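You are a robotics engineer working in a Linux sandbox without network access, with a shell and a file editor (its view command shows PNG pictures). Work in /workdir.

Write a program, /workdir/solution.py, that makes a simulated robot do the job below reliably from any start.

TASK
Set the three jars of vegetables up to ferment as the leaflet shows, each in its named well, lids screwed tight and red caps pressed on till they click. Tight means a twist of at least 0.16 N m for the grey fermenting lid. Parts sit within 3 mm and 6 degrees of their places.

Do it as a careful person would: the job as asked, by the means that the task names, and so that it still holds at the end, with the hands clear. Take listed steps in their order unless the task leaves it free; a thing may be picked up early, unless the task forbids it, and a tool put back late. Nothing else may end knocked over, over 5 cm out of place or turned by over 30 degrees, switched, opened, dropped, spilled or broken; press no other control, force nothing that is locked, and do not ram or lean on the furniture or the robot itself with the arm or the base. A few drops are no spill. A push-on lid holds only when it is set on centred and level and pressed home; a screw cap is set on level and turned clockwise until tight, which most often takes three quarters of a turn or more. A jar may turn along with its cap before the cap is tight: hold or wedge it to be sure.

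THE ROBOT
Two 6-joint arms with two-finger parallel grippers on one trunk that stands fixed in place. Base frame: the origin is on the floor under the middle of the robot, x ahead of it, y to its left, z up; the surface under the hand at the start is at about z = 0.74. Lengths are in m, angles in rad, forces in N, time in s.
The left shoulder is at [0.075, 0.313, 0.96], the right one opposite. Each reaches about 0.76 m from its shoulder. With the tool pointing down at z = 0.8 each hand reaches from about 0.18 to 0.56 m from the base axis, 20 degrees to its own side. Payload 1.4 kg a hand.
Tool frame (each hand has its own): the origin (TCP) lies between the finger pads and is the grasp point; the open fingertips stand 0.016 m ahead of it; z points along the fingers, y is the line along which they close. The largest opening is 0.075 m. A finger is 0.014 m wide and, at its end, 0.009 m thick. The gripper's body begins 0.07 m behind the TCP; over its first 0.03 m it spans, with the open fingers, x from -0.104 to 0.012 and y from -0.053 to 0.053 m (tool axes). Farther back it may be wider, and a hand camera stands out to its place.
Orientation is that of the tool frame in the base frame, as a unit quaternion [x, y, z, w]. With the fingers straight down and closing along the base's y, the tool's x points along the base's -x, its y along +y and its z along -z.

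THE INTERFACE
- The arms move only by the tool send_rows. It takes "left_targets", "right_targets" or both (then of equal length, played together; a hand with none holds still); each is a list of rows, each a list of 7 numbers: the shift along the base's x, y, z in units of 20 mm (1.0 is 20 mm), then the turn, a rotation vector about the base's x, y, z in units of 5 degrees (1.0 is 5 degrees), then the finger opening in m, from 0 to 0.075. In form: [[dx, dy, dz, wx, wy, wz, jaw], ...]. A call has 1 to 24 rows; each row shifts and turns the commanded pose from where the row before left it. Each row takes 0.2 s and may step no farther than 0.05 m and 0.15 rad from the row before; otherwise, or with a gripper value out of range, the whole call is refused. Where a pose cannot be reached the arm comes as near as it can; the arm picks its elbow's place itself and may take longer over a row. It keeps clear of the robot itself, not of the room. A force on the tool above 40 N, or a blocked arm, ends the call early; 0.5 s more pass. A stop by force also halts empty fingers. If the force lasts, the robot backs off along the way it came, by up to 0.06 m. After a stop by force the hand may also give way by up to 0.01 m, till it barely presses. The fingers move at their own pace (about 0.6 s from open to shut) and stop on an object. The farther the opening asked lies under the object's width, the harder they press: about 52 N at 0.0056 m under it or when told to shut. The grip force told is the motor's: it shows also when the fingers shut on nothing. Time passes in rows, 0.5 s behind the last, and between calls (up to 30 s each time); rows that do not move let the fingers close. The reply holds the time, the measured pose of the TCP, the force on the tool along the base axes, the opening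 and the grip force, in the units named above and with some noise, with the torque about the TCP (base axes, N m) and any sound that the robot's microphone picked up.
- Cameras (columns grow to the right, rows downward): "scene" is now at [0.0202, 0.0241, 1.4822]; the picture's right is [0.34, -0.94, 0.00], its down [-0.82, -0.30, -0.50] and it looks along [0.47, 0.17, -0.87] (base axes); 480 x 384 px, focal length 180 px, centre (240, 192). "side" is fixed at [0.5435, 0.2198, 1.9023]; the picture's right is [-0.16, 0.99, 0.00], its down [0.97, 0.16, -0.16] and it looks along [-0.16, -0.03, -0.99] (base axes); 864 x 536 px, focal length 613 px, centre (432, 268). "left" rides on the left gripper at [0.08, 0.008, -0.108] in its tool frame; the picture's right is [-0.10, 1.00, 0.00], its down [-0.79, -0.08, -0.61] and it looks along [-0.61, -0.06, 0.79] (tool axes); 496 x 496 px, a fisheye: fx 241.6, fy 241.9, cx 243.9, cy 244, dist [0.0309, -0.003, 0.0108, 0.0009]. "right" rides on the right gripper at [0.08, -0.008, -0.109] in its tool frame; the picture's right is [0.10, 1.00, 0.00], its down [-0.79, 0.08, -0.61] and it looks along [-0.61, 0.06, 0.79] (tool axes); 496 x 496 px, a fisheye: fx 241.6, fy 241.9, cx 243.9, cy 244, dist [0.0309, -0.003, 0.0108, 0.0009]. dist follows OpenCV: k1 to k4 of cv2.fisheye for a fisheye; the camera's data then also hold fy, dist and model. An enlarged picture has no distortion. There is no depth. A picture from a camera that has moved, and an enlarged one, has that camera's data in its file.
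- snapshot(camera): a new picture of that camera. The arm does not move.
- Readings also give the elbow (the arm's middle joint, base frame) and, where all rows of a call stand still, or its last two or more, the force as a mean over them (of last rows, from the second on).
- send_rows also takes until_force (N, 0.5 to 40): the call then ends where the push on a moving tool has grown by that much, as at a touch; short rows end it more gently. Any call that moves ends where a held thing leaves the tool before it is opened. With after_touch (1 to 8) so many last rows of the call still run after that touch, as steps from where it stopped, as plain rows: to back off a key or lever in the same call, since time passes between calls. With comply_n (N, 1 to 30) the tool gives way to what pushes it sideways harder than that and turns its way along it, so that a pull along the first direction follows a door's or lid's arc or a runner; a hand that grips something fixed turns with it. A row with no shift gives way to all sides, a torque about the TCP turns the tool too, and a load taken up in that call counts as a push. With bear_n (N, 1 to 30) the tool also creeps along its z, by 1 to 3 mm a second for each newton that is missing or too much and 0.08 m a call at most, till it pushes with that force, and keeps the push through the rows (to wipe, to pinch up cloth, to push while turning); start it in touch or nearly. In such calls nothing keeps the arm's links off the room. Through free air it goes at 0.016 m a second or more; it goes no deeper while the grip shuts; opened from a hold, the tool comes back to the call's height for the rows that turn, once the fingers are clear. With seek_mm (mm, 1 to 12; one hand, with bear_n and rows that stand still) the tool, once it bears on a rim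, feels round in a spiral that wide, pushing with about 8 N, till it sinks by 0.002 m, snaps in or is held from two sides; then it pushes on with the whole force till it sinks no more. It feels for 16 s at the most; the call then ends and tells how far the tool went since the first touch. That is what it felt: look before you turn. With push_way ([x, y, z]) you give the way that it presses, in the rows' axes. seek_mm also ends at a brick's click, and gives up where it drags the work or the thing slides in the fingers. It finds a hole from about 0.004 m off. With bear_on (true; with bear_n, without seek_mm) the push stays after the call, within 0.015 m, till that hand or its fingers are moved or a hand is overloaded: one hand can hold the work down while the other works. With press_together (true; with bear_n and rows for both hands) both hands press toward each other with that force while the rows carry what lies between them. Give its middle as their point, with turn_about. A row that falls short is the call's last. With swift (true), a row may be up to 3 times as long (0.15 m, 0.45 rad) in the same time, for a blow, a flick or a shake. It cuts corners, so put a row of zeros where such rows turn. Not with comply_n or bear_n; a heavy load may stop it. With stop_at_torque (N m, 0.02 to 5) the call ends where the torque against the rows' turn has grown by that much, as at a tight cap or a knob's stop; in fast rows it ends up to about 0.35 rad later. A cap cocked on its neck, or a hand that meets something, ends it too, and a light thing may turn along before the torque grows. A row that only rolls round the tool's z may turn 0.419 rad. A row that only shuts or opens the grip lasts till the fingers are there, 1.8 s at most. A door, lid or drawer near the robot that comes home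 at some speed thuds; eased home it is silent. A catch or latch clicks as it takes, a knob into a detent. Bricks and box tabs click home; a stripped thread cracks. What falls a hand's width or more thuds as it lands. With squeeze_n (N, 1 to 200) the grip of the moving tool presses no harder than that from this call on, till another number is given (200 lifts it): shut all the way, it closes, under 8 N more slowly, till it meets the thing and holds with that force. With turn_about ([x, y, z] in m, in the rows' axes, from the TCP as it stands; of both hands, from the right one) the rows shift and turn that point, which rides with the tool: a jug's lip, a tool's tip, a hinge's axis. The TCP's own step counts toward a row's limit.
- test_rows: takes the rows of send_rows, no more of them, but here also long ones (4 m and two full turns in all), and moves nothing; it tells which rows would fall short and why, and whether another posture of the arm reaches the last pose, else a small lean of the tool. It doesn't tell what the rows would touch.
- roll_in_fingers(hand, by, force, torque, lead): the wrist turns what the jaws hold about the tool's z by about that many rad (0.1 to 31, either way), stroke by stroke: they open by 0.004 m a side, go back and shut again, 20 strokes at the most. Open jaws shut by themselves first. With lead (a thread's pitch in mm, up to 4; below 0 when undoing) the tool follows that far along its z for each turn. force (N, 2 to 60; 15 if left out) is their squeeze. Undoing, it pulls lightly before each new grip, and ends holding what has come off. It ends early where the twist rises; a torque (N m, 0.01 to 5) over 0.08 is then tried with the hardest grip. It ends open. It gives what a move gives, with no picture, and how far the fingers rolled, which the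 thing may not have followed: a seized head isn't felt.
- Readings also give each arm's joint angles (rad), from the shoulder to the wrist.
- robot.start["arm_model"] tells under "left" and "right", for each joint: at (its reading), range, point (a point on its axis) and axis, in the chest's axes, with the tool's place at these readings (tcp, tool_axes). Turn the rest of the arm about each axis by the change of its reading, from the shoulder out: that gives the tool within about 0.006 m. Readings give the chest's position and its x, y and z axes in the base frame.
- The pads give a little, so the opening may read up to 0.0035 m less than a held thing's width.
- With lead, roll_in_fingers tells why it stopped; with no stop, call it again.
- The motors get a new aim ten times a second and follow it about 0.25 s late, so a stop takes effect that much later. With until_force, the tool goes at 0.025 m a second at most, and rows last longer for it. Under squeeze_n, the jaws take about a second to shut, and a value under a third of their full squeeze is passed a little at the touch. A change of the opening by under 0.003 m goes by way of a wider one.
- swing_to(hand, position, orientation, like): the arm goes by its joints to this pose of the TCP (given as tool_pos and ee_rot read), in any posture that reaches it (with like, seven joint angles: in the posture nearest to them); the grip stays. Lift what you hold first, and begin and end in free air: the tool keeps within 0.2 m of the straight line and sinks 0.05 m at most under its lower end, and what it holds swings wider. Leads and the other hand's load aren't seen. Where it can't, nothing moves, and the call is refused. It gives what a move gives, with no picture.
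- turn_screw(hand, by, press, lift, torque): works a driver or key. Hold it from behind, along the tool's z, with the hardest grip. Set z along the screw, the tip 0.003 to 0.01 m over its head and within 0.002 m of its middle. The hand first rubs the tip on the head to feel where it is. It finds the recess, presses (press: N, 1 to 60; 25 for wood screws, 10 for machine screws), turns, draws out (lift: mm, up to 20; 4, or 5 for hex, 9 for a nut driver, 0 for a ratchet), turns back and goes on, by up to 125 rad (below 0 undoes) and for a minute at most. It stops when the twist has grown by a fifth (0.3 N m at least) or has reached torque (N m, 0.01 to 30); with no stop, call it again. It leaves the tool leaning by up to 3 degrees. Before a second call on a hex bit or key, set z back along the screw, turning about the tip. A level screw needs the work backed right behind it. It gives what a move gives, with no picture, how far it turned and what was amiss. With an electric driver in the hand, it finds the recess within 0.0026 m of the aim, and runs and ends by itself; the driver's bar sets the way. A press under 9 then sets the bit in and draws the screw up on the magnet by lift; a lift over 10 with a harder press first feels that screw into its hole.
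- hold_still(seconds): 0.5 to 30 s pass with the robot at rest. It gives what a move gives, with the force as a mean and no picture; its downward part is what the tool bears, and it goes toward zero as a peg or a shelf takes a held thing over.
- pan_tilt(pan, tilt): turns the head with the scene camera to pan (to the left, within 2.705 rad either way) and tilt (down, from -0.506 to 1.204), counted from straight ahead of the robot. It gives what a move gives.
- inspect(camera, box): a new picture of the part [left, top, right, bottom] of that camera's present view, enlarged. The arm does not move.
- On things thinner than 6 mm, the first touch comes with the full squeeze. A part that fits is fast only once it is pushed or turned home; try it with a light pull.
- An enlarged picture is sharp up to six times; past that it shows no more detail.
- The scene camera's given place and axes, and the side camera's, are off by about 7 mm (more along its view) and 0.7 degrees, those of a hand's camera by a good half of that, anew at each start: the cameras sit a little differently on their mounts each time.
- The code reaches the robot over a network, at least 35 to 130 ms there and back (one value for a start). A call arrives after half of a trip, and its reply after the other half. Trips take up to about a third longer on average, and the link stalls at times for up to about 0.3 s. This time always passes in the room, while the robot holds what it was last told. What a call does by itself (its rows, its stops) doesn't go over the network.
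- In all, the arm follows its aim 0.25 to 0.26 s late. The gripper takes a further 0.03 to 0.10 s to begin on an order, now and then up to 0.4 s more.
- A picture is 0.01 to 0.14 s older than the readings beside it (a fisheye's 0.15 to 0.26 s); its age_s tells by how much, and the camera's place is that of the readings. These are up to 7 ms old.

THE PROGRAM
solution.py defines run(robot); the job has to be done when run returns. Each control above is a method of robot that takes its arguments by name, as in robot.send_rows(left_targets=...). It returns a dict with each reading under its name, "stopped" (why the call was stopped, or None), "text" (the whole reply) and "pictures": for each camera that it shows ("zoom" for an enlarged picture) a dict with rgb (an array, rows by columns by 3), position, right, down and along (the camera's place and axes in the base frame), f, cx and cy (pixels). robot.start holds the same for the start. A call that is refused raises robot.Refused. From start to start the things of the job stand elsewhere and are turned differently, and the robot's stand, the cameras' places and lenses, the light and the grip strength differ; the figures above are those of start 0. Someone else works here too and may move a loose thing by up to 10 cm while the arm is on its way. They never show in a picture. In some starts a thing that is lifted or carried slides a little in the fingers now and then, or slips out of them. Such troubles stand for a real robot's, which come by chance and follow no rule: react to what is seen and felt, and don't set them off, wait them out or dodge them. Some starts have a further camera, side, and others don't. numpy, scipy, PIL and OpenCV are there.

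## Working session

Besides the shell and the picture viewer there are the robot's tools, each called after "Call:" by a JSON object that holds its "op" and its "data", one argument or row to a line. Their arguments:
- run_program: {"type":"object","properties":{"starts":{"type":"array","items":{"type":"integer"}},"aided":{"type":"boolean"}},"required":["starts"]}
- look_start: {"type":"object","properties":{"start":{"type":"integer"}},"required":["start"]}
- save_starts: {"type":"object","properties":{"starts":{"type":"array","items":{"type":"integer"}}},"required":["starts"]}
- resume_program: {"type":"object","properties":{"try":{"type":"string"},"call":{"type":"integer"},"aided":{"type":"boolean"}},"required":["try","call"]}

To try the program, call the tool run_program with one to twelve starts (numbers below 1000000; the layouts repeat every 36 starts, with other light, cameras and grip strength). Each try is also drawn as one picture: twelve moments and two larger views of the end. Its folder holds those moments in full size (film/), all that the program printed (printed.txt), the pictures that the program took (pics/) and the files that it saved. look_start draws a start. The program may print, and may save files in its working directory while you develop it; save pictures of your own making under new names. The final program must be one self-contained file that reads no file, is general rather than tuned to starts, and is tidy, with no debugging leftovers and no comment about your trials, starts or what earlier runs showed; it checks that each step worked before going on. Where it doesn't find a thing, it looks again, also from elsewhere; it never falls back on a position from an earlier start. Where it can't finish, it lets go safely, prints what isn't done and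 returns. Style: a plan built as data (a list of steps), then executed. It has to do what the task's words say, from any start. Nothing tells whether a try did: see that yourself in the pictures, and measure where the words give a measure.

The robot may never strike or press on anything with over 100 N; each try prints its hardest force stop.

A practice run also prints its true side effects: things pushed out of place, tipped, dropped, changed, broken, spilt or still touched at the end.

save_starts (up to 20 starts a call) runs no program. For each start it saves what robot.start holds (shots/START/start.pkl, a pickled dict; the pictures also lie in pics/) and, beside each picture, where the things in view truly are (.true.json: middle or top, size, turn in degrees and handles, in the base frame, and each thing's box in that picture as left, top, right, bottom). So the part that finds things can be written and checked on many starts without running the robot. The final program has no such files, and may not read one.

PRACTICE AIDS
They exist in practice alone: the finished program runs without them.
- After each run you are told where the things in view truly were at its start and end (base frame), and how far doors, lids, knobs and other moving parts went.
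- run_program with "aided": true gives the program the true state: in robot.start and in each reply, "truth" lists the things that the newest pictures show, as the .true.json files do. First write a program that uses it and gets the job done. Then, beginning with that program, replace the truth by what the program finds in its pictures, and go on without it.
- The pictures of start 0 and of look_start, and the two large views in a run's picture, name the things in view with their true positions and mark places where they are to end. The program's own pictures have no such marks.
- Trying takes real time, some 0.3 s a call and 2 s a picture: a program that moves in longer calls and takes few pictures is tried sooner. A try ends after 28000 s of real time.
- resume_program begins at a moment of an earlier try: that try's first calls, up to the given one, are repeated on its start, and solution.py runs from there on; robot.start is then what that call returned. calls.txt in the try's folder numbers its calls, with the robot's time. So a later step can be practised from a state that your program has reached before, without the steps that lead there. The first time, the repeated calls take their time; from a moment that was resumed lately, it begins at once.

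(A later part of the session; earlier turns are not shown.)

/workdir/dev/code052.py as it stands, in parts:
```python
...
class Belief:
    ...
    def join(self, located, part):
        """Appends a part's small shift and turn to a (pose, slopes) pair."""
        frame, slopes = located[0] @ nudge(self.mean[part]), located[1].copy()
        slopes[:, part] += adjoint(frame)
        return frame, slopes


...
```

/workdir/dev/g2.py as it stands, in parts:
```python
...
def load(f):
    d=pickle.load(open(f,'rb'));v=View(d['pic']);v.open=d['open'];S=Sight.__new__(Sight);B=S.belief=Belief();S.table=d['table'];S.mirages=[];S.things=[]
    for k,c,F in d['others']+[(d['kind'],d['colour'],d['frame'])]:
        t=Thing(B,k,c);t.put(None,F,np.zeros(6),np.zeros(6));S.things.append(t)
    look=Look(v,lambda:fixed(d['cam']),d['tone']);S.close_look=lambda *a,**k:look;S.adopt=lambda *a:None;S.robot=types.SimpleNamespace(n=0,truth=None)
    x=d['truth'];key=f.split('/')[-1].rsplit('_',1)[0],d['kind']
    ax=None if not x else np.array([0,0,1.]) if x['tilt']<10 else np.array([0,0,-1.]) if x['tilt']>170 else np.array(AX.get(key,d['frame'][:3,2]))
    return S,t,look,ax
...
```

View /workdir/dev/ends_052.png

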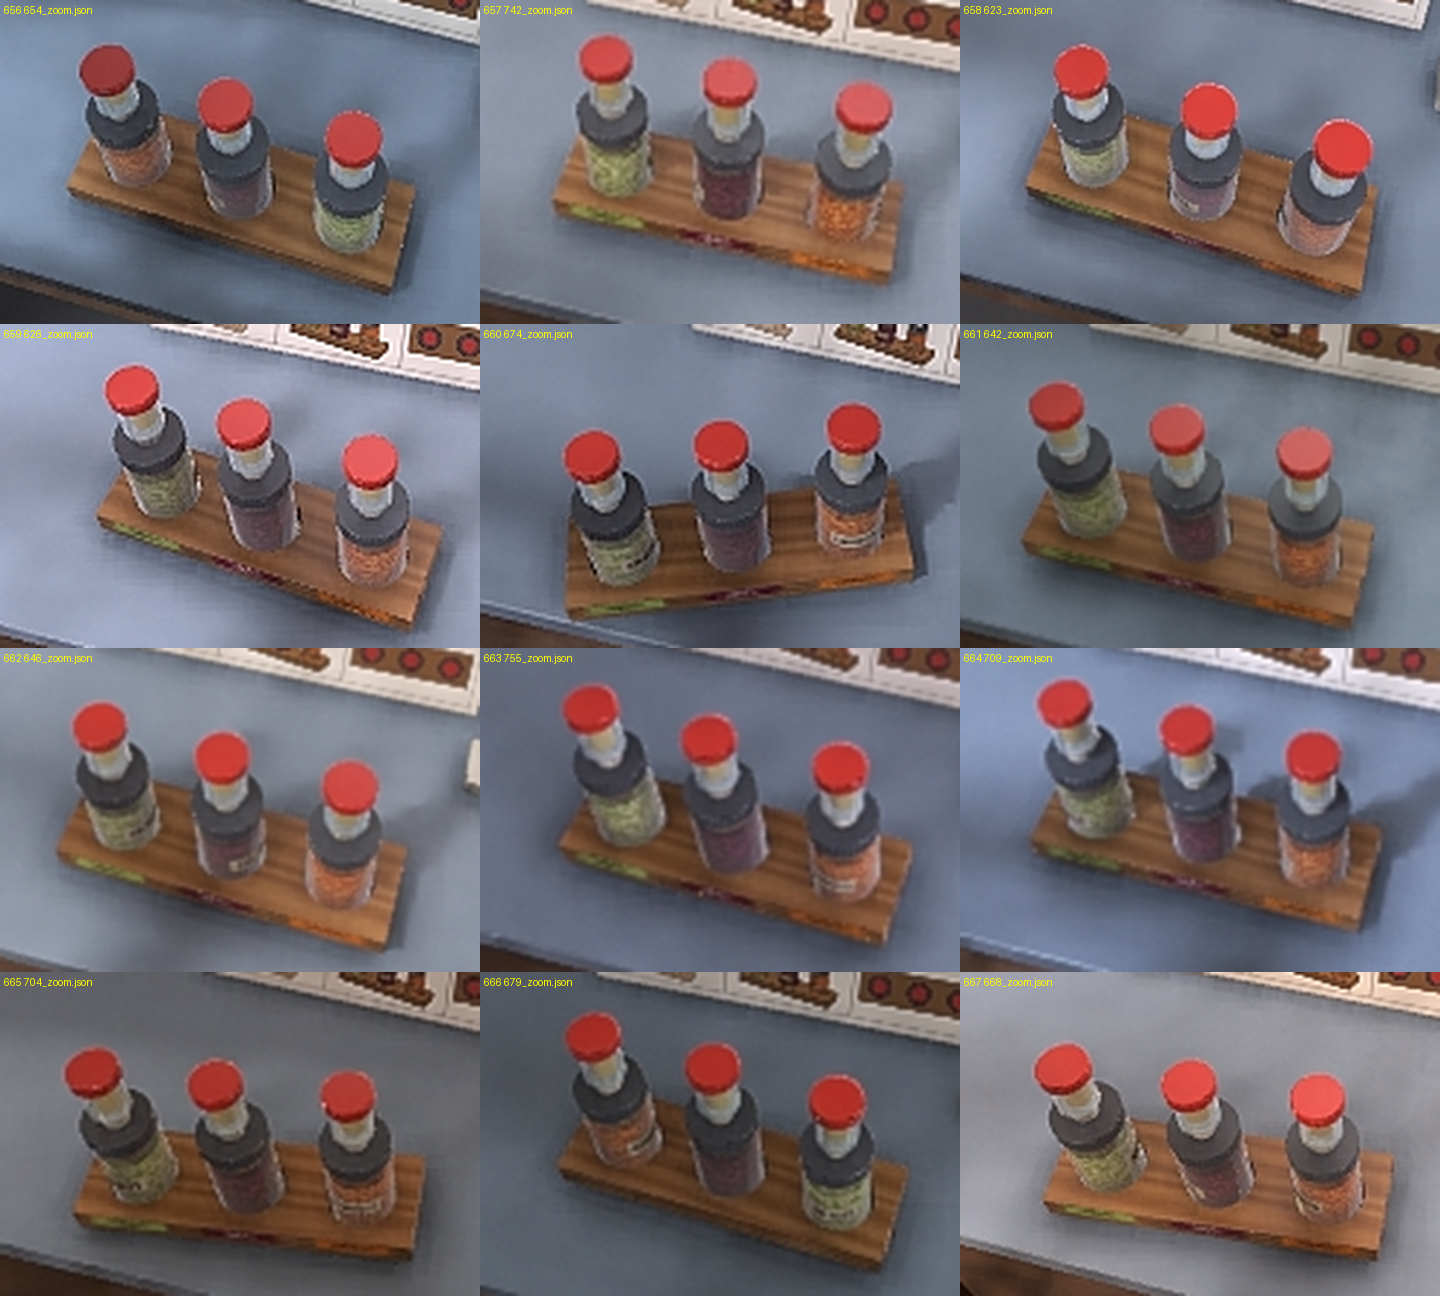

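```bash
cd /workdir && sed -n 1,207p dev/src/10_shapes.py; ls start0/pics; ls shots | head -3; python - <<'E'
import json,glob
f=sorted(glob.glob('/workdir/shots/*/pics/*scene*.true.json'))[0]
d=json.load(open(f)); print(f); print(json.dumps(d)[:1800])
E
```

```text
# ---------------------------------------------------------------------------- shapes

@dataclass
class Lathe:
    """A surface of revolution: (radius, height) in mm from the bottom up."""
    profile: tuple
    solid: bool = True
    rings: tuple = ()     # corners whose whole circle shows
    hidden: tuple = ()    # corners whose circle does not show
    faint: bool = False   # shows only in close pictures or from the side
    sunk: float = 0.0     # how far up it lies in the hollow of the part's foot


@dataclass
class Shape:
    height: float
    lathes: tuple = ()
    prism: tuple = ()     # length along y and the cross-section's corners (x, z), in mm
    bodies: tuple = ()    # cylinders (radius, bottom, top) in mm that fill the thing out
    dye: tuple = ()       # points in mm that show its colour
    falls: tuple = ()     # degrees by which it may lean once it has fallen


def ring(radius, height, count=12):
    return tuple((radius * np.cos(a), radius * np.sin(a), height) for a in np.arange(count) * 2 * np.pi / count)


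def block(length, width, height):
    return length, ((-width / 2, 0), (width / 2, 0), (width / 2, height), (-width / 2, height))


SHAPES = {
    "jar": Shape(0.105, (Lathe(((26.3, 2.8), (26.3, 70.6)), rings=(1,)), Lathe(((25.6, 103.9),), False, (0,)),
                         Lathe(((22.85, 103.9),), False, (0,)), Lathe(((29.1, 25), (29.1, 84)), False, (), (0, 1), True)),
                 bodies=((29, 0, 105),), dye=ring(17, 66), falls=(90,)),
    "weight": Shape(0.0293, (Lathe(((20.55, 0.3), (20.55, 8.7), (19.4, 11.3))),
                             Lathe(((6.85, 11.3), (6.85, 27.7), (4.9, 29.3)), hidden=(0,))),
                    bodies=((20.6, 0, 11), (7, 11, 29.3)), dye=ring(15, 6), falls=(127, 180)),
    "lid": Shape(0.0278, (Lathe(((29.7, 0), (29.7, 15.2))), Lathe(((11, 15.5), (11, 26.7), (10.1, 27.8))),
                          Lathe(((6.2, 27.8),), False, (0,)), Lathe(((26, 0.6),), False, (0,), sunk=0.6)),
                 bodies=((30, 0, 15.5), (11, 15.5, 28)), dye=ring(25, 8), falls=(90, 148, 180)),
    "airlock": Shape(0.068, (Lathe(((17, 18.5), (17, 68)), False, (1,)), Lathe(((15.1, 68),), False, (0,)),
                             Lathe(((15.1, 18.9),), False, (0,)), Lathe(((3.95, 19.4), (3.95, 50.5), (2.6, 51.8))),
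                             Lathe(((2.3, 0), (4, 5), (4, 15)), False, (), (1, 2), True)),
                     bodies=((4, 0, 18), (17, 18, 68)), falls=(90, 180)),
    "float": Shape(0.03, (Lathe(((10.4, 0), (10.4, 29), (9.3, 29.9))), Lathe(((6.75, 1.3),), False, (0,), sunk=1.3)),
                   bodies=((10.5, 0, 30),), dye=ring(6, 18), falls=(90, 180)),
    "cap": Shape(0.012, (Lathe(((20.4, 0), (20.4, 11.4), (19.3, 12))), Lathe(((17.4, 0.7),), False, (0,), sunk=0.7)),
                 bodies=((20.5, 0, 12),), dye=ring(14, 7), falls=(90, 180)),
    "well": Shape(0.0177, (Lathe(((30.4, 17.7),), False, (0,)),)),
    "stand": Shape(0.028, prism=block(300, 92, 27.7),
                   dye=tuple(itertools.product((-34, 34), (-138, -50, 50, 138), (27.7,)))),
    "rack": Shape(0.017, prism=block(200, 50, 17), dye=tuple(itertools.product((-15, 15), (-88, -30, 30, 88), (17,)))),
    "leaflet": Shape(0.265, prism=(420, ((0, 0), (120, 0), (144, 265))),
                     dye=tuple((144 * up, y, 265 * up) for up in (0.05, 0.3, 0.58, 0.85) for y in (-195, -75, 75, 195))),
}
WELL_FLOOR, WELL_PITCH = 0.010, 0.1
VEGETABLES = ("kraut", "beet", "carrot")
# Colours against the table's: log red/green, log blue/green and log brightness.
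COLOURS = {
    "kraut": (0.05, -0.6, 0.12), "beet": (0.68, 0.08, -0.9), "carrot": (0.66, -0.76, -0.25),
    "weight": (0.34, -0.3, -0.44), "lid": (0.07, -0.04, -0.62), "float": (0.28, -1.16, 0.15),
    "cap": (1.16, -0.2, -0.8), "stand": (0.43, -0.51, -0.12), "rack": (0.14, -0.2, 0.36), "leaflet": (0.15, -0.2, 0.25),
}


def lathe_outline(lathe, eye, step):
    """Points and tangents of a lathe's outline as seen from eye."""
    profile = np.array(lathe.profile, float) * MM
    facing, away = np.arctan2(eye[1], eye[0]), max(np.hypot(eye[0], eye[1]), 1e-6)
    rises = np.diff(profile, axis=0)
    grazing = np.arccos(np.clip((profile[:-1, 0] + rises[:, 0] * (eye[2] - profile[:-1, 1]) / rises[:, 1]) / away, -1, 1))
    seen = [np.pi * (eye[2] < profile[0, 1]), *grazing, np.pi * (eye[2] > profile[-1, 1])]
    for corner, (radius, height) in enumerate(profile):
        low, high = sorted(seen[corner:corner + 2])
        low *= corner not in lathe.rings
        count = int((high - low) * radius / min(step, radius / 4) + 0.5) * (corner not in lathe.hidden)
        arc = low + (high - low) * (np.arange(count) + 0.5) / max(count, 1)
        arc = facing + np.r_[arc, -arc]
        yield np.c_[radius * np.cos(arc), radius * np.sin(arc), height + 0 * arc, -np.sin(arc), np.cos(arc), 0 * arc]
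    for start, rise, angle in zip(profile, rises, grazing):
        count = int(norm(rise) / step) * (0 < angle < np.pi)
        line = start + rise * (np.arange(count)[:, None] + 0.5) / max(count, 1)
        for way in (facing - angle, facing + angle):
            plane = np.array([[np.cos(way), np.sin(way), 0], [0, 0, 1]])
            yield np.c_[line @ plane, np.tile(unit(rise) @ plane, (count, 1))]


def line_outline(start, end, step):
    count = max(int(norm(end - start) / step), 1)
    points = start + (end - start) * (np.arange(count)[:, None] + 0.5) / count
    return np.c_[points, np.tile(unit(end - start), (count, 1))]


def prism_faces(prism):
    """Outward normals and offsets of a prism's faces: the long ones, then the two ends."""
    section = np.insert(np.array(prism[1], float) * MM, 1, 0, axis=1)
    normals = unit(np.cross([0, 1, 0], np.roll(section, -1, 0) - section))
    offsets = np.r_[(normals * section).sum(1), [prism[0] * MM / 2] * 2]
    return section, np.r_[normals, [[0, -1, 0], [0, 1, 0]]], offsets


def prism_outline(prism, eye, step):
    section, normals, offsets = prism_faces(prism)
    shows = normals @ eye > offsets
    ends = normals[-2:] * offsets[-1]
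    for face, (corner, following) in enumerate(zip(section, np.roll(section, -1, 0))):
        if shows[face] or shows[(face - 1) % len(section)]:
            yield line_outline(corner + ends[0], corner + ends[1], step)
        for end, end_shows in zip(ends, shows[-2:]):
            if shows[face] or end_shows:
                yield line_outline(corner + end, following + end, step)


def behind_cylinder(points, eye, radius, bottom, top):
    ray = eye - points
    a = (ray[:, :2] ** 2).sum(1) + 1e-12
    b = (points[:, :2] * ray[:, :2]).sum(1)
    square = b * b - a * ((points[:, :2] ** 2).sum(1) - radius ** 2)
    root = np.sqrt(np.maximum(square, 0))
    cuts = (np.array([[bottom], [top]]) - points[:, 2]) / (ray[:, 2] + 1e-12)
    enter = np.maximum(np.maximum((-b - root) / a, cuts.min(0)), 0)
    return (square > 0) & (enter < np.minimum(np.minimum((root - b) / a, cuts.max(0)), 1))


def behind_prism(points, eye, prism):
    _, normals, offsets = prism_faces(prism)
    rate = (eye - points) @ normals.T + 1e-12
    cuts = (offsets - points @ normals.T) / rate
    return np.where(rate < 0, cuts, 0).max(1).clip(0) < np.where(rate > 0, cuts, 1).min(1).clip(None, 1)


def outline(shape, eye, step):
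    """Rows of point and tangent on all edges that a shape shows to eye, in its own frame."""
    if shape.prism:
        return np.concatenate(list(prism_outline(shape.prism, eye, 3 * step)))
    parts, plain = [], step < 1.8 * MM or eye[2] < 0.5 * norm(eye[:2])
    for lathe in (lathe for lathe in shape.lathes if plain or not lathe.faint):
        rows = np.concatenate(list(lathe_outline(lathe, eye, step)))
        for other in shape.lathes:
            if other.solid and other is not lathe:
                (radius, bottom), top = other.profile[0], other.profile[-1][1]
                rows = rows[~behind_cylinder(rows[:, :3] - lathe.sunk * MM * UP, eye, *np.array([radius - 0.3, bottom + 0.3, top - 0.3]) * MM)]
        parts.append(rows)
    return np.concatenate(parts)


def hidden_by(shape, points, eye):
    """Which points a shape hides from eye, all in its frame."""
    points = points + 1.5 * MM * unit(eye - points)
    if shape.prism:
        return behind_prism(points, eye, shape.prism)
    hidden = np.zeros(len(points), bool)
    for lathe in shape.lathes:
        if lathe.solid:
            (radius, bottom), top = lathe.profile[0], lathe.profile[-1][1]
            hidden |= behind_cylinder(points, eye, (radius + 0.7) * MM, bottom * MM, (top + 0.7) * MM)
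    return hidden


def hull_of(shape):
    """Corners of a hull round a shape."""
    if shape.prism:
        return np.array([(x, y, z) for x, z in shape.prism[1] for y in (-shape.prism[0] / 2, shape.prism[0] / 2)]) * MM
    return np.array([point for radius, *heights in shape.bodies for z in heights for point in ring(radius, z)]).reshape(-1, 3) * MM


def stances(shape, angles, count=32):
    """Poses of a part that rests over the origin, leaning by each of these degrees toward all sides."""
    found = []
    for angle in angles:
        tipped = pose(axes=turn([0, angle * DEG, 0])) @ pose(-shape.height / 2 * UP)
        resting = raised(tipped, -carry(tipped, hull_of(shape))[:, 2].min())
        found += list(spin(np.arange(count if angle % 180 else 1) * 2 * np.pi / count) @ resting)
    return found


def shape_distance(shape, points):
    """Signed distance from points in a shape's frame to it."""
    if shape.prism:
        _, normals, offsets = prism_faces(shape.prism)
        over = points @ normals.T - offsets
        return np.where(over.max(-1) > 0, norm(over.clip(0), axis=-1), over.max(-1))
    radial, height = np.hypot(points[..., 0], points[..., 1]), points[..., 2]
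    nearest = np.full(radial.shape, np.inf)
    for radius, bottom, top in np.array(shape.bodies).reshape(-1, 3) * MM:
        out, over = radial - radius, np.maximum(bottom - height, height - top)
        nearest = np.minimum(nearest, np.hypot(out.clip(0), over.clip(0)) + np.maximum(out, over).clip(None, 0))
    return nearest


# The gripper in its tool frame, in mm; a finger's y counts from its inner face.
FINGER_EDGES = (((6, 0, 16), (-6, 0, 16), (-30, 0.8, -10.4)), ((6, 3, 16), (6, 7.65, -10.6), (6, 12.8, -23)))
FINGER_HULL = ((7, -1, 17), (-7, -1, 17), (7, 4.5, 17), (-32, -1, -10), (-106, -1, -48), (8, -1, -60),
               (7, 11, -10), (8, 33, -42), (8, 33, -60))
PALM_HULL = tuple(itertools.product((-105, 14), (-62, 62), (-50, -125)))


def on_finger(corners, opening, way):
    return (np.array(corners) * MM + [0, opening / 2, 0]) * [1, way, 1]


def finger_outline(opening):
    lines = [on_finger(edge, opening, way) for edge in FINGER_EDGES for way in (-1, 1)]
    return np.concatenate([line_outline(start, end, 0.7 * MM)[1:-1] for line in lines for start, end in zip(line, line[1:])])


000_left.json
000_left.png
000_right.json
000_right.png
000_scene.json
000_scene.png
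000_side.json
000_side.png
0
1
10
/workdir/shots/0/pics/000_scene.true.json
{"time_s": 0.0, "things": [{"name": "fermenting jar stand", "centre": [0.338, 0.232, 0.754], "size": [0.3, 0.092, 0.028], "yaw": -90.0, "tilt": 0, "foot_top_z": [0.74, 0.768], "box": [186, 181, 256, 220]}, {"name": "kraut jar", "centre": [0.372, 0.684, 0.792], "size": [0.058, 0.058, 0.105], "yaw": 65.0, "tilt": 0, "foot_top_z": [0.74, 0.845], "box": [127, 154, 139, 173]}, {"name": "stoneware weight", "centre": [0.375, 0.594, 0.755], "size": [0.041, 0.041, 0.03], "yaw": 148.0, "tilt": 0, "foot_top_z": [0.74, 0.77], "box": [152, 169, 161, 177]}, {"name": "clear airlock", "centre": [0.309, -0.095, 0.774], "size": [0.034, 0.034, 0.068], "yaw": 45.0, "tilt": 0, "foot_top_z": [0.74, 0.808], "box": [288, 221, 300, 232]}, {"name": "yellow airlock float", "centre": [0.397, -0.249, 0.755], "size": [0.021, 0.021, 0.03], "yaw": -13.0, "tilt": 0, "foot_top_z": [0.74, 0.77], "box": [329, 219, 337, 226]}, {"name": "beet jar", "centre": [0.522, 0.399, 0.792], "size": [0.058, 0.058, 0.105], "yaw": 68.0, "tilt": 0, "foot_top_z": [0.74, 0.845], "box": [196, 145, 211, 166]}, {"name": "stoneware weight", "centre": [0.289, 0.529, 0.755], "size": [0.041, 0.041, 0.03], "yaw": 125.0, "tilt": 0, "foot_top_z": [0.74, 0.77], "box": [154, 187, 163, 195]}, {"name": "clear airlock", "centre": [0.316, -0.159, 0.774], "size": [0.034, 0.034, 0.068], "yaw": 129.0, "tilt": 0, "foot_top_z": [0.74, 0.808]}, {"name": "yellow airlock float", "centre": [0.432, 0.127, 0.755], "size": [0.021, 0.021, 0.03], "yaw": -102.0, "tilt": 0, "foot_top_z": [0.74, 0.77], "box": [247, 186, 252, 193]}, {"name": "carrot jar", "centre": [0.642, 0.575, 0.792], "size": [0.058, 0.058, 0.105], "yaw": 41.0, "tilt": 0, "foot_top_z": [0.74, 0.845], "box": [176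, 119, 190, 141]}, {"name": "stoneware weight", "centre": [0.468, 0.557, 0.7
```

View /workdir/start0/pics/000_side.png

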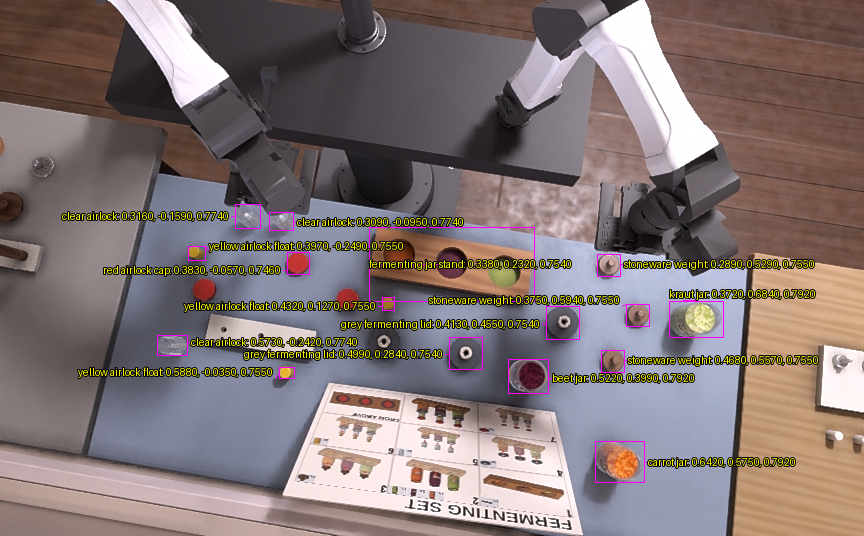

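```bash
cd /workdir/dev && cat > off.py <<'E'
"""offsets of parts from their base part and from the well's axis; input: lines 'start sx sy yaw | kind x y, ...' in mm"""
import sys,numpy as np
rows=[l for l in open(sys.argv[1]) if l.strip()]
bad=0;J=[];R={}
for l in rows:
    head,rest=l.split('|'); s,sx,sy,yaw=map(float,head.split())
    parts=[(p.split()[0],np.array(list(map(float,p.split()[1:3])))) for p in rest.split(',')]
    out=[]
    for d in (-.5,0,.5):
        a=np.radians(yaw+d); wells=np.array([sx,sy])+np.outer([-100,0,100],[np.cos(a),np.sin(a)])
        out.append([(k,p-wells[np.linalg.norm(wells-p,axis=1).argmin()],np.linalg.norm(wells-p,axis=1).argmin()) for k,p in parts])
    o=out[1]; jars={w:v for k,v,w in o if k=='j'}; J+=list(jars.values())
    for k,v,w in o: R.setdefault(k,[]).append((v,v-jars[w],jars[w]))
    worst=[max(np.linalg.norm(v) for k,v,w in x) for x in out]
    print(int(s),'from base part max %.1f'%max(max(np.linalg.norm(v-jars[w]) for k,v,w in o),max(np.linalg.norm(v) for v in jars.values())),'| from well axis max',np.round(worst,1),' '.join('%s%d:%.1f'%(k,w,np.linalg.norm(v)) for k,v,w in o if np.linalg.norm(v)>2.7))
for k,r in R.items():
    r=np.array(r); print(k,'vs well mean',r[:,0].mean(0).round(2),'rms %.2f'%np.sqrt((r[:,0]**2).sum(1).mean()),'| vs jar mean',r[:,1].mean(0).round(2),'rms %.2f'%np.sqrt((r[:,1]**2).sum(1).mean()),'corr %.2f'%((r[:,1]*r[:,2]).sum(1).mean()))
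E
cat > e052.txt <<'E'
656 313 157 88|j 310 59,w 315 257,a 316 257,f 310 59,j 312 158,w 311 159,a 309 59,f 312 158,j 316 256,w 310 60,a 312 159,f 317 257,l 312 158,c 309 59,l 310 59
657 482 117 -89|j 480 218,w 481 15,a 481 119,f 479 217,j 481 119,w 478 218,a 480 217,f 480 120,j 482 16,w 480 120,a 482 16,f 481 16,l 480 218,c 480 217,l 481 119
658 315 60 -93|j 323 160,w 313 58,a 308 -42,f 309 -41,j 314 58,w 308 -43,a 314 58,f 322 158,j 308 -41,w 323 160,a 323 160,f 314 59,l 323 160,c 314 58,l 314 58
659 388 220 -95|j 396 319,w 396 318,a 377 120,f 398 318,j 387 222,w 386 223,a 396 319,f 387 221,j 377 120,w 377 120,a 387 222,f 379 120,l 377 120,c 396 319,l 396 319
660 397 183 -69|j 363 276,w 363 277,a 433 90,f 396 183,j 395 184,a 363 275,f 364 275,j 433 90,w 395 185,a 395 184,f 432 90,l 363 276,c 363 275,l 433 90,c 395 184
661 416 222 -90|j 415 322,w 414 323,a 415 322,f 414 323,j 416 223,w 417 125,a 418 124,f 418 125,j 417 124,w 416 223,a 415 223,f 416 224,l 415 322,c 415 322,l 416 223
662 377 150 -92|j 379 251,a 375 52,f 379 250,j 376 150,w 375 53,a 379 250,f 376 151,j 375 52,w 375 151,a 376 150,f 375 51,l 375 52,c 376 150,l 376 150,c 379 250
663 424 257 -92|j 428 359,w 421 259,a 422 155,f 423 259,j 422 259,w 427 360,a 422 259,f 422 154,j 421 155,w 420 156,a 427 359,f 427 358,l 422 259,c 422 259,l 421 155
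664 434 221 -90|j 433 321,w 433 121,a 433 121,f 435 321,j 433 220,w 432 321,a 432 220,f 434 218,j 433 121,a 433 321,f 433 121,l 433 321,c 433 121,l 433 220,c 433 321
665 396 301 -83|j 384 399,w 409 202,a 383 399,f 395 303,j 395 302,w 394 302,a 410 200,f 384 397,j 410 201,w 383 399,a 395 302,f 411 200,l 384 399,c 395 302,l 410 201
666 395 208 86|j 387 110,w 386 111,a 400 309,f 393 208,j 394 209,w 394 210,a 394 209,f 387 110,j 400 309,w 398 310,a 387 110,f 400 308,l 394 209,c 394 209,l 400 309
667 349 260 -84|j 338 361,w 360 163,a 338 361,f 349 261,j 348 260,a 360 162,f 339 360,j 360 162,w 338 361,a 348 260,f 361 162,l 348 260,c 338 361,l 360 162,c 360 162
E
python off.py e052.txt; cat src/50_arm.py; sed -n 1,125p src/60_planner.py
```

```text
656 from base part max 2.0 | from well axis max [3.2 3.  3. ] w1:2.8 w0:3.0
657 from base part max 2.2 | from well axis max [3.6 3.6 4.2] w2:3.4 f1:3.6 w1:3.6 f2:2.9
658 from base part max 2.8 | from well axis max [3.3 3.6 4.1] j0:2.8 w1:2.8 a2:2.8 w2:3.6 w0:2.8 a0:2.8 l0:2.8
659 from base part max 2.3 | from well axis max [3.6 3.6 3.6] w1:3.6
660 from base part max 2.2 | from well axis max [2.8 3.1 3.8] f0:3.1 w1:2.8
661 from base part max 2.2 | from well axis max [4.2 3.6 3.2] w2:3.2 a2:2.8 f2:3.6
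662 from base part max 2.4 | from well axis max [3.7 3.3 3. ] w2:3.3
663 from base part max 2.8 | from well axis max [3.9 3.6 3.6] w1:3.6 j1:2.8 w0:3.1 a1:2.8 f2:3.4 l1:2.8 c1:2.8
664 from base part max 2.2 | from well axis max [3. 3. 3.] f1:3.0
665 from base part max 2.0 | from well axis max [4.  3.3 3.3] f0:3.3 f2:3.3
666 from base part max 2.3 | from well axis max [5.4 4.6 4. ] w0:3.4 w2:4.6
667 from base part max 1.6 | from well axis max [2.9 2.5 2.4] 
j vs well mean [-0.47  0.44] rms 1.81 | vs jar mean [0. 0.] rms 0.00 corr 0.00
w vs well mean [-1.05  0.92] rms 2.66 | vs jar mean [-0.62  0.44] rms 1.22 corr 1.06
a vs well mean [-0.56  0.36] rms 1.94 | vs jar mean [-0.08 -0.08] rms 0.62 corr 0.04
f vs well mean [-0.19  0.17] rms 2.12 | vs jar mean [ 0.28 -0.28] rms 1.35 corr -0.32
l vs well mean [-0.27  0.28] rms 1.77 | vs jar mean [0. 0.] rms 0.00 corr 0.00
c vs well mean [-0.76  0.38] rms 1.65 | vs jar mean [-0.06 -0.19] rms 0.50 corr -0.14
# ---------------------------------------------------------------------------- moving

WIDE_OPEN = 0.075
GRASP_POINT = np.array([0.0, 0.0, 0.011])


class Arm(ArmModel):
    """Drives one arm, leading each joint by as much as friction and weight hold it back."""

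    FRICTION = np.array([0.07, 0.25, 0.1, 0.45, 0.45, 0.45]) * DEG
    STIFFNESS = np.array([300.0, 290.0, 290.0, 12.0, 12.0, 8.0])
    SAG_CHANGE = np.r_[np.array([0.08, 0.15, 0.15, 0.3, 0.25, 0.2]) * DEG, spreads(0.7, 0.7, 0.04, 0.04)]
    AFTER_STOP = np.r_[np.zeros(6), spreads(8, 8, 3, 3)]    # how ill the commanded pose is known then
    JITTER = 0.8 * MM

    def __init__(self, robot, belief, side):
        super().__init__(belief, side, robot.start)
        self.robot, self.reply = robot, robot.start
        self.aim = self.read_tool(robot.start)
        self.sag, self.sag_cov = np.zeros(12), 4 * np.diag(self.SAG_CHANGE ** 2)
        self.jaw, self.held, self.part = WIDE_OPEN, None, None
        self.aim_lost = self.parked = self.clicked = False

    def send(self, aims, press=0.0):
        """Sends the commanded pose through these poses, which press so hard."""
        for first in range(0, len(aims), 24):
            poses = np.concatenate([[self.aim], aims[first:first + 24]])
            turns = rotvec_of(poses[1:, :3, :3] @ np.swapaxes(poses[:-1, :3, :3], 1, 2))
            rows = np.c_[np.diff(poses[:, :3, 3], axis=0) / 0.02, turns / (5 * DEG), np.full(len(turns), self.jaw)]
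            self.reply = self.robot.send_rows(**{self.side + "_targets": rows.round(7).tolist()})
            self.aim, self.opening = poses[-1], self.reply[self.side + "_grip_width"]
            self.follow(self.read_tool(self.reply))
            self.clicked |= any(sound in self.reply["text"].lower() for sound in ("click", "snap"))
            if self.reply["stopped"] or "out of reach" in self.reply["text"]:
                strain = self.straining(self.joints, 0.0 if self.reply["stopped"] else press)
                self.aim, self.aim_lost = self.aim_for(self.joints + strain), True
                raise Hindered(f"the {self.side} arm was stopped: {self.reply['stopped'] or 'out of reach'}")

    def aim_for(self, joints):
        """The pose to command for these joints: they sag, and the tool as a whole stays a little off."""
        joints = np.clip(joints + self.sag[:6], JOINT_LOW - JOINT_SPARE, JOINT_HIGH + JOINT_SPARE)
        return pose(self.sag[6:9]) @ chain(self.side, joints)[2] @ pose(axes=turn(self.sag[9:]))

    def grip(self, jaw):
        self.jaw = float(jaw)
        self.send([self.aim])
        self.sag_cov += np.diag(self.SAG_CHANGE ** 2) / 2

    def slopes(self, joints, point):
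        """How a point of the tool moves, and the tool turns, with each joint: (..., joint, 6)."""
        points, axes, tool = chain(self.side, joints)
        return np.concatenate([np.cross(axes, (tool @ [*point, 1])[..., None, :3] - points), axes], -1)

    def straining(self, joints, press):
        """How far the joints must be led for the hand to press straight down with this force."""
        return -np.asarray(press)[..., None] * self.slopes(joints + self.bent(joints), GRASP_POINT)[..., 2] / self.STIFFNESS

    def paced(self, corners, pace):
        """Joints row by row along these corners, starting and ending gently."""
        if joint_room(np.array(corners)).min() < min(joint_room(self.joints), -0.08):
            raise Hindered(f"the {self.side} arm does not reach")
        corners = np.array([self.joints, *corners])
        fine = np.concatenate([np.linspace(a, b, 12, endpoint=False) for a, b in zip(corners, corners[1:])] + [corners[-1:]])
        shifts = norm(np.diff(chain(self.side, fine)[2][:, :3, 3], axis=0), axis=1)
        rows = np.r_[0, np.cumsum(np.maximum(shifts / pace, abs(np.diff(fine, axis=0)).sum(1) / min(5 * pace, 0.13)))]
        count = int(np.ceil(rows[-1] + 1.5))
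        weights = np.minimum(np.minimum(0.45 * np.arange(1, count + 1), 0.25 * np.arange(count, 0, -1) ** 1.3), 1.0)
        while weights.sum() < rows[-1]:
            weights = np.insert(weights, len(weights) // 2, 1.0)
        marks = np.cumsum(weights) / weights.sum() * rows[-1]
        return np.stack([np.interp(marks, rows, column) for column in fine.T], 1)

    def drive(self, path, free=True, press=0.0):
        """Plays joints row by row, pressing straight down with this force (one, or one for each row).

        In free air, what is left over corrects the later commands.
        """
        path = np.clip(path, JOINT_LOW - JOINT_SPARE / 2, JOINT_HIGH + JOINT_SPARE / 2)
        start, resting, sense, commands = self.joints, self.joints, np.zeros(6), []
        for joints in path:
            ahead = joints - resting
            moves = (abs(ahead) > 0.25 * self.FRICTION) | (ahead * sense > 1e-5)
            sense, resting = np.where(moves, np.sign(ahead), sense), np.where(moves, joints, resting)
            commands.append(resting + self.FRICTION * sense)
        commands = np.array(commands) + self.straining(path, press)
        aimed = solve_joints(self.side, pose(-self.sag[6:9]) @ self.aim @ pose(axes=turn(-self.sag[9:]))) - self.sag[:6]
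        ramp = np.linspace(aimed, commands[0], int(abs(commands[0] - aimed).sum() / 0.14) + 2)[1:]
        self.parked = False
        self.send(self.aim_for(np.r_[ramp, commands[1:], commands[-1:]]), np.mean(press))
        if free and norm((chain(self.side, path[-1])[2] - chain(self.side, self.joints)[2])[:3, 3]) > 0.02 + 0.03 * self.aim_lost:
            if norm(self.felt()[0]) < 10:
                self.aim, self.aim_lost = self.aim_for(self.joints), True
            raise Hindered(f"the {self.side} arm did not get where it should")
        if free and self.aim_lost:
            self.aim, self.aim_lost = self.aim_for(self.joints + self.FRICTION * sense), False
            self.sag_cov += np.diag(self.AFTER_STOP ** 2)
        elif free:
            self.learn_sag(resting - self.joints, sense != 0, norm(resting - start))

    def learn_sag(self, miss, moved, way):
        per_shift, per_turn = np.split(np.linalg.pinv(self.slopes(self.joints, np.zeros(3)).T), 2, axis=1)
        slopes = np.c_[np.eye(6), per_shift, per_turn @ self.aim[:3, :3]]
        noise = per_shift @ per_shift.T * self.JITTER ** 2 + np.diag((0.4 * self.FRICTION + ~moved) ** 2)
        self.sag_cov += np.diag(self.SAG_CHANGE ** 2) * min(0.03 + way, 1.0)
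        gain = self.sag_cov @ slopes.T @ np.linalg.inv(slopes @ self.sag_cov @ slopes.T + noise)
        self.sag += gain @ miss.clip(-0.03, 0.03)
        self.sag_cov -= gain @ slopes @ self.sag_cov

    def travel(self, corners, pace=0.04):
        self.drive(self.paced(corners, pace))

    def line_to(self, tool):
        """Joints along the straight way to a true tool pose."""
        here = self.frame
        shares = np.linspace(0, 1, 5)[1:, None]
        axes = turn(shares * rotvec_of(tool[:3, :3] @ here[:3, :3].T)) @ here[:3, :3]
        return self.joints_for(pose(here[:3, 3] + shares * (tool - here)[:3, 3], axes))

    def glide(self, tool, pace=0.012, free=True):
        """Moves straight to a true tool pose."""
        self.drive(self.paced(self.line_to(tool), pace), free)

    def rise(self, height):
        """Lifts the hand straight up, as far as it reaches."""
        tools = raised(self.frame, np.linspace(height, 0, 8, endpoint=False))
        able = joint_room(self.joints_for(tools)) > -0.03
        if able.any():
            self.glide(tools[able.argmax()])

    def shift(self, way, point, free=True):
        """Shifts a point of the tool a little with the stiff joints alone; the wrist stays put."""
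        slopes = self.slopes(self.joints + self.bent(self.joints), point)[:3, :3]
        step = np.linalg.solve(slopes @ slopes.T + 0.015 ** 2 * np.eye(3), slopes @ way)
        shares = np.linspace(0, 1, int(norm(way) / 0.004) + 2)[1:, None]
        self.drive(self.joints + shares * np.r_[step, 0, 0, 0], free)

    def settle(self, tool, point, within):
        """Corrects until a point of the tool is where this pose would have it; gives what is left."""
        if norm(rotvec_of(tool[:3, :3] @ self.frame[:3, :3].T)) > 1.2 * DEG:
            self.glide(tool)
        for _ in range(3):
            miss = carry(tool - self.frame, point)
            if norm(miss * [1, 1, 0.6]) < within:
                break
            self.shift(miss, point)
        return norm(carry(tool - self.frame, point))

    def bear(self, force, joints):
        """Presses straight down from these joints, at which the hand just touches."""
        self.drive([joints] * 3, False, np.linspace(force / 2, force, 3))

    def rest(self):
        """Takes the strain off a hand whose load touches something."""
        for _ in range(3):
            self.drive([self.joints], False)
            if norm(self.felt()[0]) < 6:
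                break

    def felt(self):
        """The force on the tool and the torque about its grasp point."""
        force = np.array(self.reply[self.side + "_wrist_force"])
        return force, self.reply[self.side + "_torque"] - np.cross(self.frame[:3, :3] @ GRASP_POINT, force)

    def doubt(self, joints, thing):
        """How far off the tool may be at these joints, against a thing."""
        return np.sqrt(np.trace(self.belief.spread(relative(self.locate(joints), thing.locate())[1][:3])))


# ---------------------------------------------------------------------------- planning

# Balls (x, y, z, radius) in mm that fill out a finger, and the rest of the hand with its camera.
FINGER_BALLS = ((3, 3.5, 12.5, 3.5), (-3, 3.5, 12.5, 3.5), (2.5, 4, 3, 4), (-6, 4, 3, 4), (-14, 4, 3, 4), (2, 4.5, -9, 4.5),
                (-11, 4.5, -9, 4.5), (-24, 4.5, -9, 4.5), (0, 7, -22, 7), (-19, 7, -22, 7), (-39, 6, -22, 6), (-3, 10, -36, 10),
                (-25, 10, -36, 10), (-47, 9, -36, 9), (-68, 7, -36, 7), (-7, 15, -52, 15), (-35, 15, -52, 15),
                (-64, 14, -54, 14), (-93, 12, -56, 12))
HAND_BALLS = (*((x, y, -74, 18) for x in (-88, -60, -32, -5) for y in (-38, -13, 13, 38)), (-44, 0, -110, 31), (-44, 0, -140, 31),
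              (-44, 0, -175, 36), (5, 0, -122, 14), (30, 0, -122, 12), (55, 0, -122, 12), (83, 0, -123, 18))


def hand_balls(opening):
    """Centres and radii of the balls that fill out a hand, in its tool frame."""
    fingers, rest = np.array(FINGER_BALLS), np.array(HAND_BALLS) * MM
    centres = np.r_[on_finger(fingers[:, :3], opening, 1), on_finger(fingers[:, :3], opening, -1), rest[:, :3]]
    return centres, np.r_[np.tile(fingers[:, 3] * MM, 2), rest[:, 3]]


def room_from_robot(side, points):
    """Distance from points to the shelf that carries the arms and to the foot of this arm."""
    x, y, z = np.moveaxis(points, -1, 0)
    shelf = np.stack([x - 0.172, abs(y) - 0.44, abs(z - 0.849) - 0.019], -1)
    foot = np.stack([np.hypot(x - ARM_FOOT[side][0], y - ARM_FOOT[side][1]) - 0.068, abs(z - 0.96) - 0.1], -1)
    return np.minimum(*(norm(over.clip(0), axis=-1) + over.max(-1).clip(None, 0) for over in (shelf, foot)))


@dataclass(frozen=True)
class Part:
    """How one kind of part is held and where it goes; heights are in the frame of what it goes onto."""
    kind: str
    onto: str
    width: float          # between the fingers
    grasp: float          # height of the grasp point on the part
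    mouth: float          # where its foot first meets what it goes onto
    release: float        # where its foot is when it is pressed or let go
    seat: float           # where its foot ends up
    leeway: float         # how freely the hand may lean while it fits the part
    press: float          # force that seats it; none if it is let go just over its place
    wider: float          # how far the fingers open to let it go
    play: tuple           # how closely it then sits: across and up in mm, tilt in degrees
    slack: float = 0.02   # how much wider than the part the fingers come in
    short: float = 0.0    # how far the grasp point stays short of the part's axis
    low: bool = False     # whether it is held by its foot, for the other hand to take it over
    drags: bool = False   # whether it is not held at all, but drawn along under the shut fingertips
    endwise: bool = False  # whether the hand comes at it along the fingers, not from above
    askew: tuple = (0,)   # degrees by which the pads may meet it aslant, turning it as they shut
    rolls: tuple = (0, 14, -14)                # degrees that the hand may come round a part that lies
    tilts: tuple = tuple(range(-60, 81, 5))    # degrees between the fingers and its axis

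    @property
    def opening(self):
        return 0.0 if self.drags else min(self.width + self.slack, WIDE_OPEN)

    @property
    def hover(self):
        """How far over its grasp the open hand is clear of the part."""
        return np.clip(SHAPES[self.kind].height - self.grasp, 0.016, 0.031 if self.low or self.endwise else None) + 0.024

    def backed(self, tool, distance):
        """A grasping pose, drawn back the way that the hand comes."""
        return tool @ raised(np.eye(4), -distance) if self.endwise else raised(tool, distance)

    def held_at(self, heading, tilt, askew=0.0):
        """The tool's pose in the frame of the part that it holds."""
        axes = turn(np.multiply.outer(askew, [1, 0, 0])) @ pointing(0.0, tilt)
        return spin(heading) @ pose([-self.short, 0, self.grasp], axes) @ pose(-GRASP_POINT)


PARTS = {part.kind: part for part in (
    Part("jar", "well", 0.0573, 0.062, 0.0177, 0.0, 0.0, 40 * DEG, 4.0, 0.015, (1.2, 0.3, 0.2)),
    Part("weight", "jar", 0.0137, 0.025, 0.105, 0.076, 0.072, 20 * DEG, 0.0, 0.005, (1.0, 1.0, 1.0)),
    Part("lid", "jar", 0.0594, 0.009, 0.105, 0.095, 0.092, 15 * DEG, 8.0, 0.015, (0.4, 1.0, 0.4)),
    Part("airlock", "lid", 0.0338, 0.054, 0.028, 0.015, 0.013, 18 * DEG, 15.0, 0.015, (0.5, 1.5, 1.0)),
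    Part("float", "airlock", 0.021, 0.026, 0.068, 0.050, 0.025, 30 * DEG, 0.0, 0.008, (1.5, 1.0, 1.0)),
    Part("cap", "airlock", 0.0408, 0.0085, 0.068, 0.061, 0.059, 20 * DEG, 20.0, 0.015, (0.5, 1.5, 1.0)))}
# At the end of its reach, the arm takes a part high up and with the very tips, just to bring it nearer.
FAR_GRIPS = [replace(PARTS[kind], **{"short": 0.005, "tilts": tuple(np.arange(40, 81, 1.5)), **grip}) for kind, grip in (
    ("jar", {"grasp": 0.078}), ("weight", {}), ("lid", {"width": 0.022, "grasp": 0.024}), ("float", {}), ("cap", {}),
    ("airlock", {"grasp": 0.067, "short": 0.006, "tilts": tuple(np.arange(50, 76, 0.75))}),
    ("airlock", {"grasp": 0.052, "short": -0.005, "slack": 0.03, "askew": (36, -36)}))]
# If the part lies, the arm takes it by the nearer end.
FOOT_FIRST, TOP_FIRST = tuple(range(110, 161, 3)), tuple(range(-70, -19, 3))
END_GRIPS = [replace(PARTS[kind], **{"endwise": True, "slack": 0.05, "askew": (0, 15, -15, 30, -30), **grip}) for kind, grip in (
    ("airlock", {"tilts": FOOT_FIRST, "grasp": 0.005, "width": 0.008, "slack": 0.015, "rolls": tuple(range(-48, 49, 12))}),
    ("airlock", {"tilts": TOP_FIRST, "grasp": 0.058}),
    ("float", {"tilts": FOOT_FIRST, "grasp": 0.012}), ("float", {"tilts": TOP_FIRST, "grasp": 0.018}))]
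# Beyond that, it presses on a low part this far short of its axis and this high, and draws it along.
DRAG_POINTS = {"weight": (0.013, 0.0113), "lid": (0.021, 0.0153), "float": (0.0, 0.03), "cap": (0.011, 0.012)}
DRAG_PRESS = 3.0
LOW_GRIPS = {kind: replace(PARTS[kind], low=True, slack=0.013, tilts=(*range(-175, -69, 7), *range(70, 176, 7)), **grip)
             for kind, grip in (("jar", {"grasp": 0.03}), ("weight", {"width": 0.041, "grasp": 0.005}), ("lid", {"grasp": 0.007}),
                                ("airlock", {"grasp": 0.028}), ("float", {"grasp": 0.007}), ("cap", {"grasp": 0.0035}))}
HAND = Shape(0.0, bodies=((45, -30, 17), (112, -215, -30)))
WINDOW_FRAME = 0.028   # how far it may stand out over the table's far edge
STANDOFF = 0.09        # from where a hand reaches for what the other one holds
THREAD_PITCH, TURN_STEP = 0.003, 0.09
TIGHT_TWIST = 0.3      # as read, with the wrist's own friction in it
WEDGING_PRESS = 30.0   # keeps a jar from turning with its lid
BEST_TILT = 14 * DEG


def tilt_and_heading(tool):
    """What pointing() would need to give these tool axes."""
    return np.arctan2(-tool[2, 0], -tool[2, 2]), np.arctan2(-tool[0, 1], tool[1, 1])


def is_far(thing):
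    return min(norm((thing.middle - foot)[:2]) for foot in ARM_FOOT.values()) > 0.67


@dataclass
class Move:
    """One carrying of a part: by which arm, held how, and to which pose on the table, if not home."""
    cost: float
    arm: Arm
    thing: Thing
    part: Part
    grasp: np.ndarray
    place: np.ndarray = None


class Planner:
    """Chooses grasps and ways that reach and keep clear of all that is known."""

    FAR = 0.06       # a gap that is wide enough for anything
```

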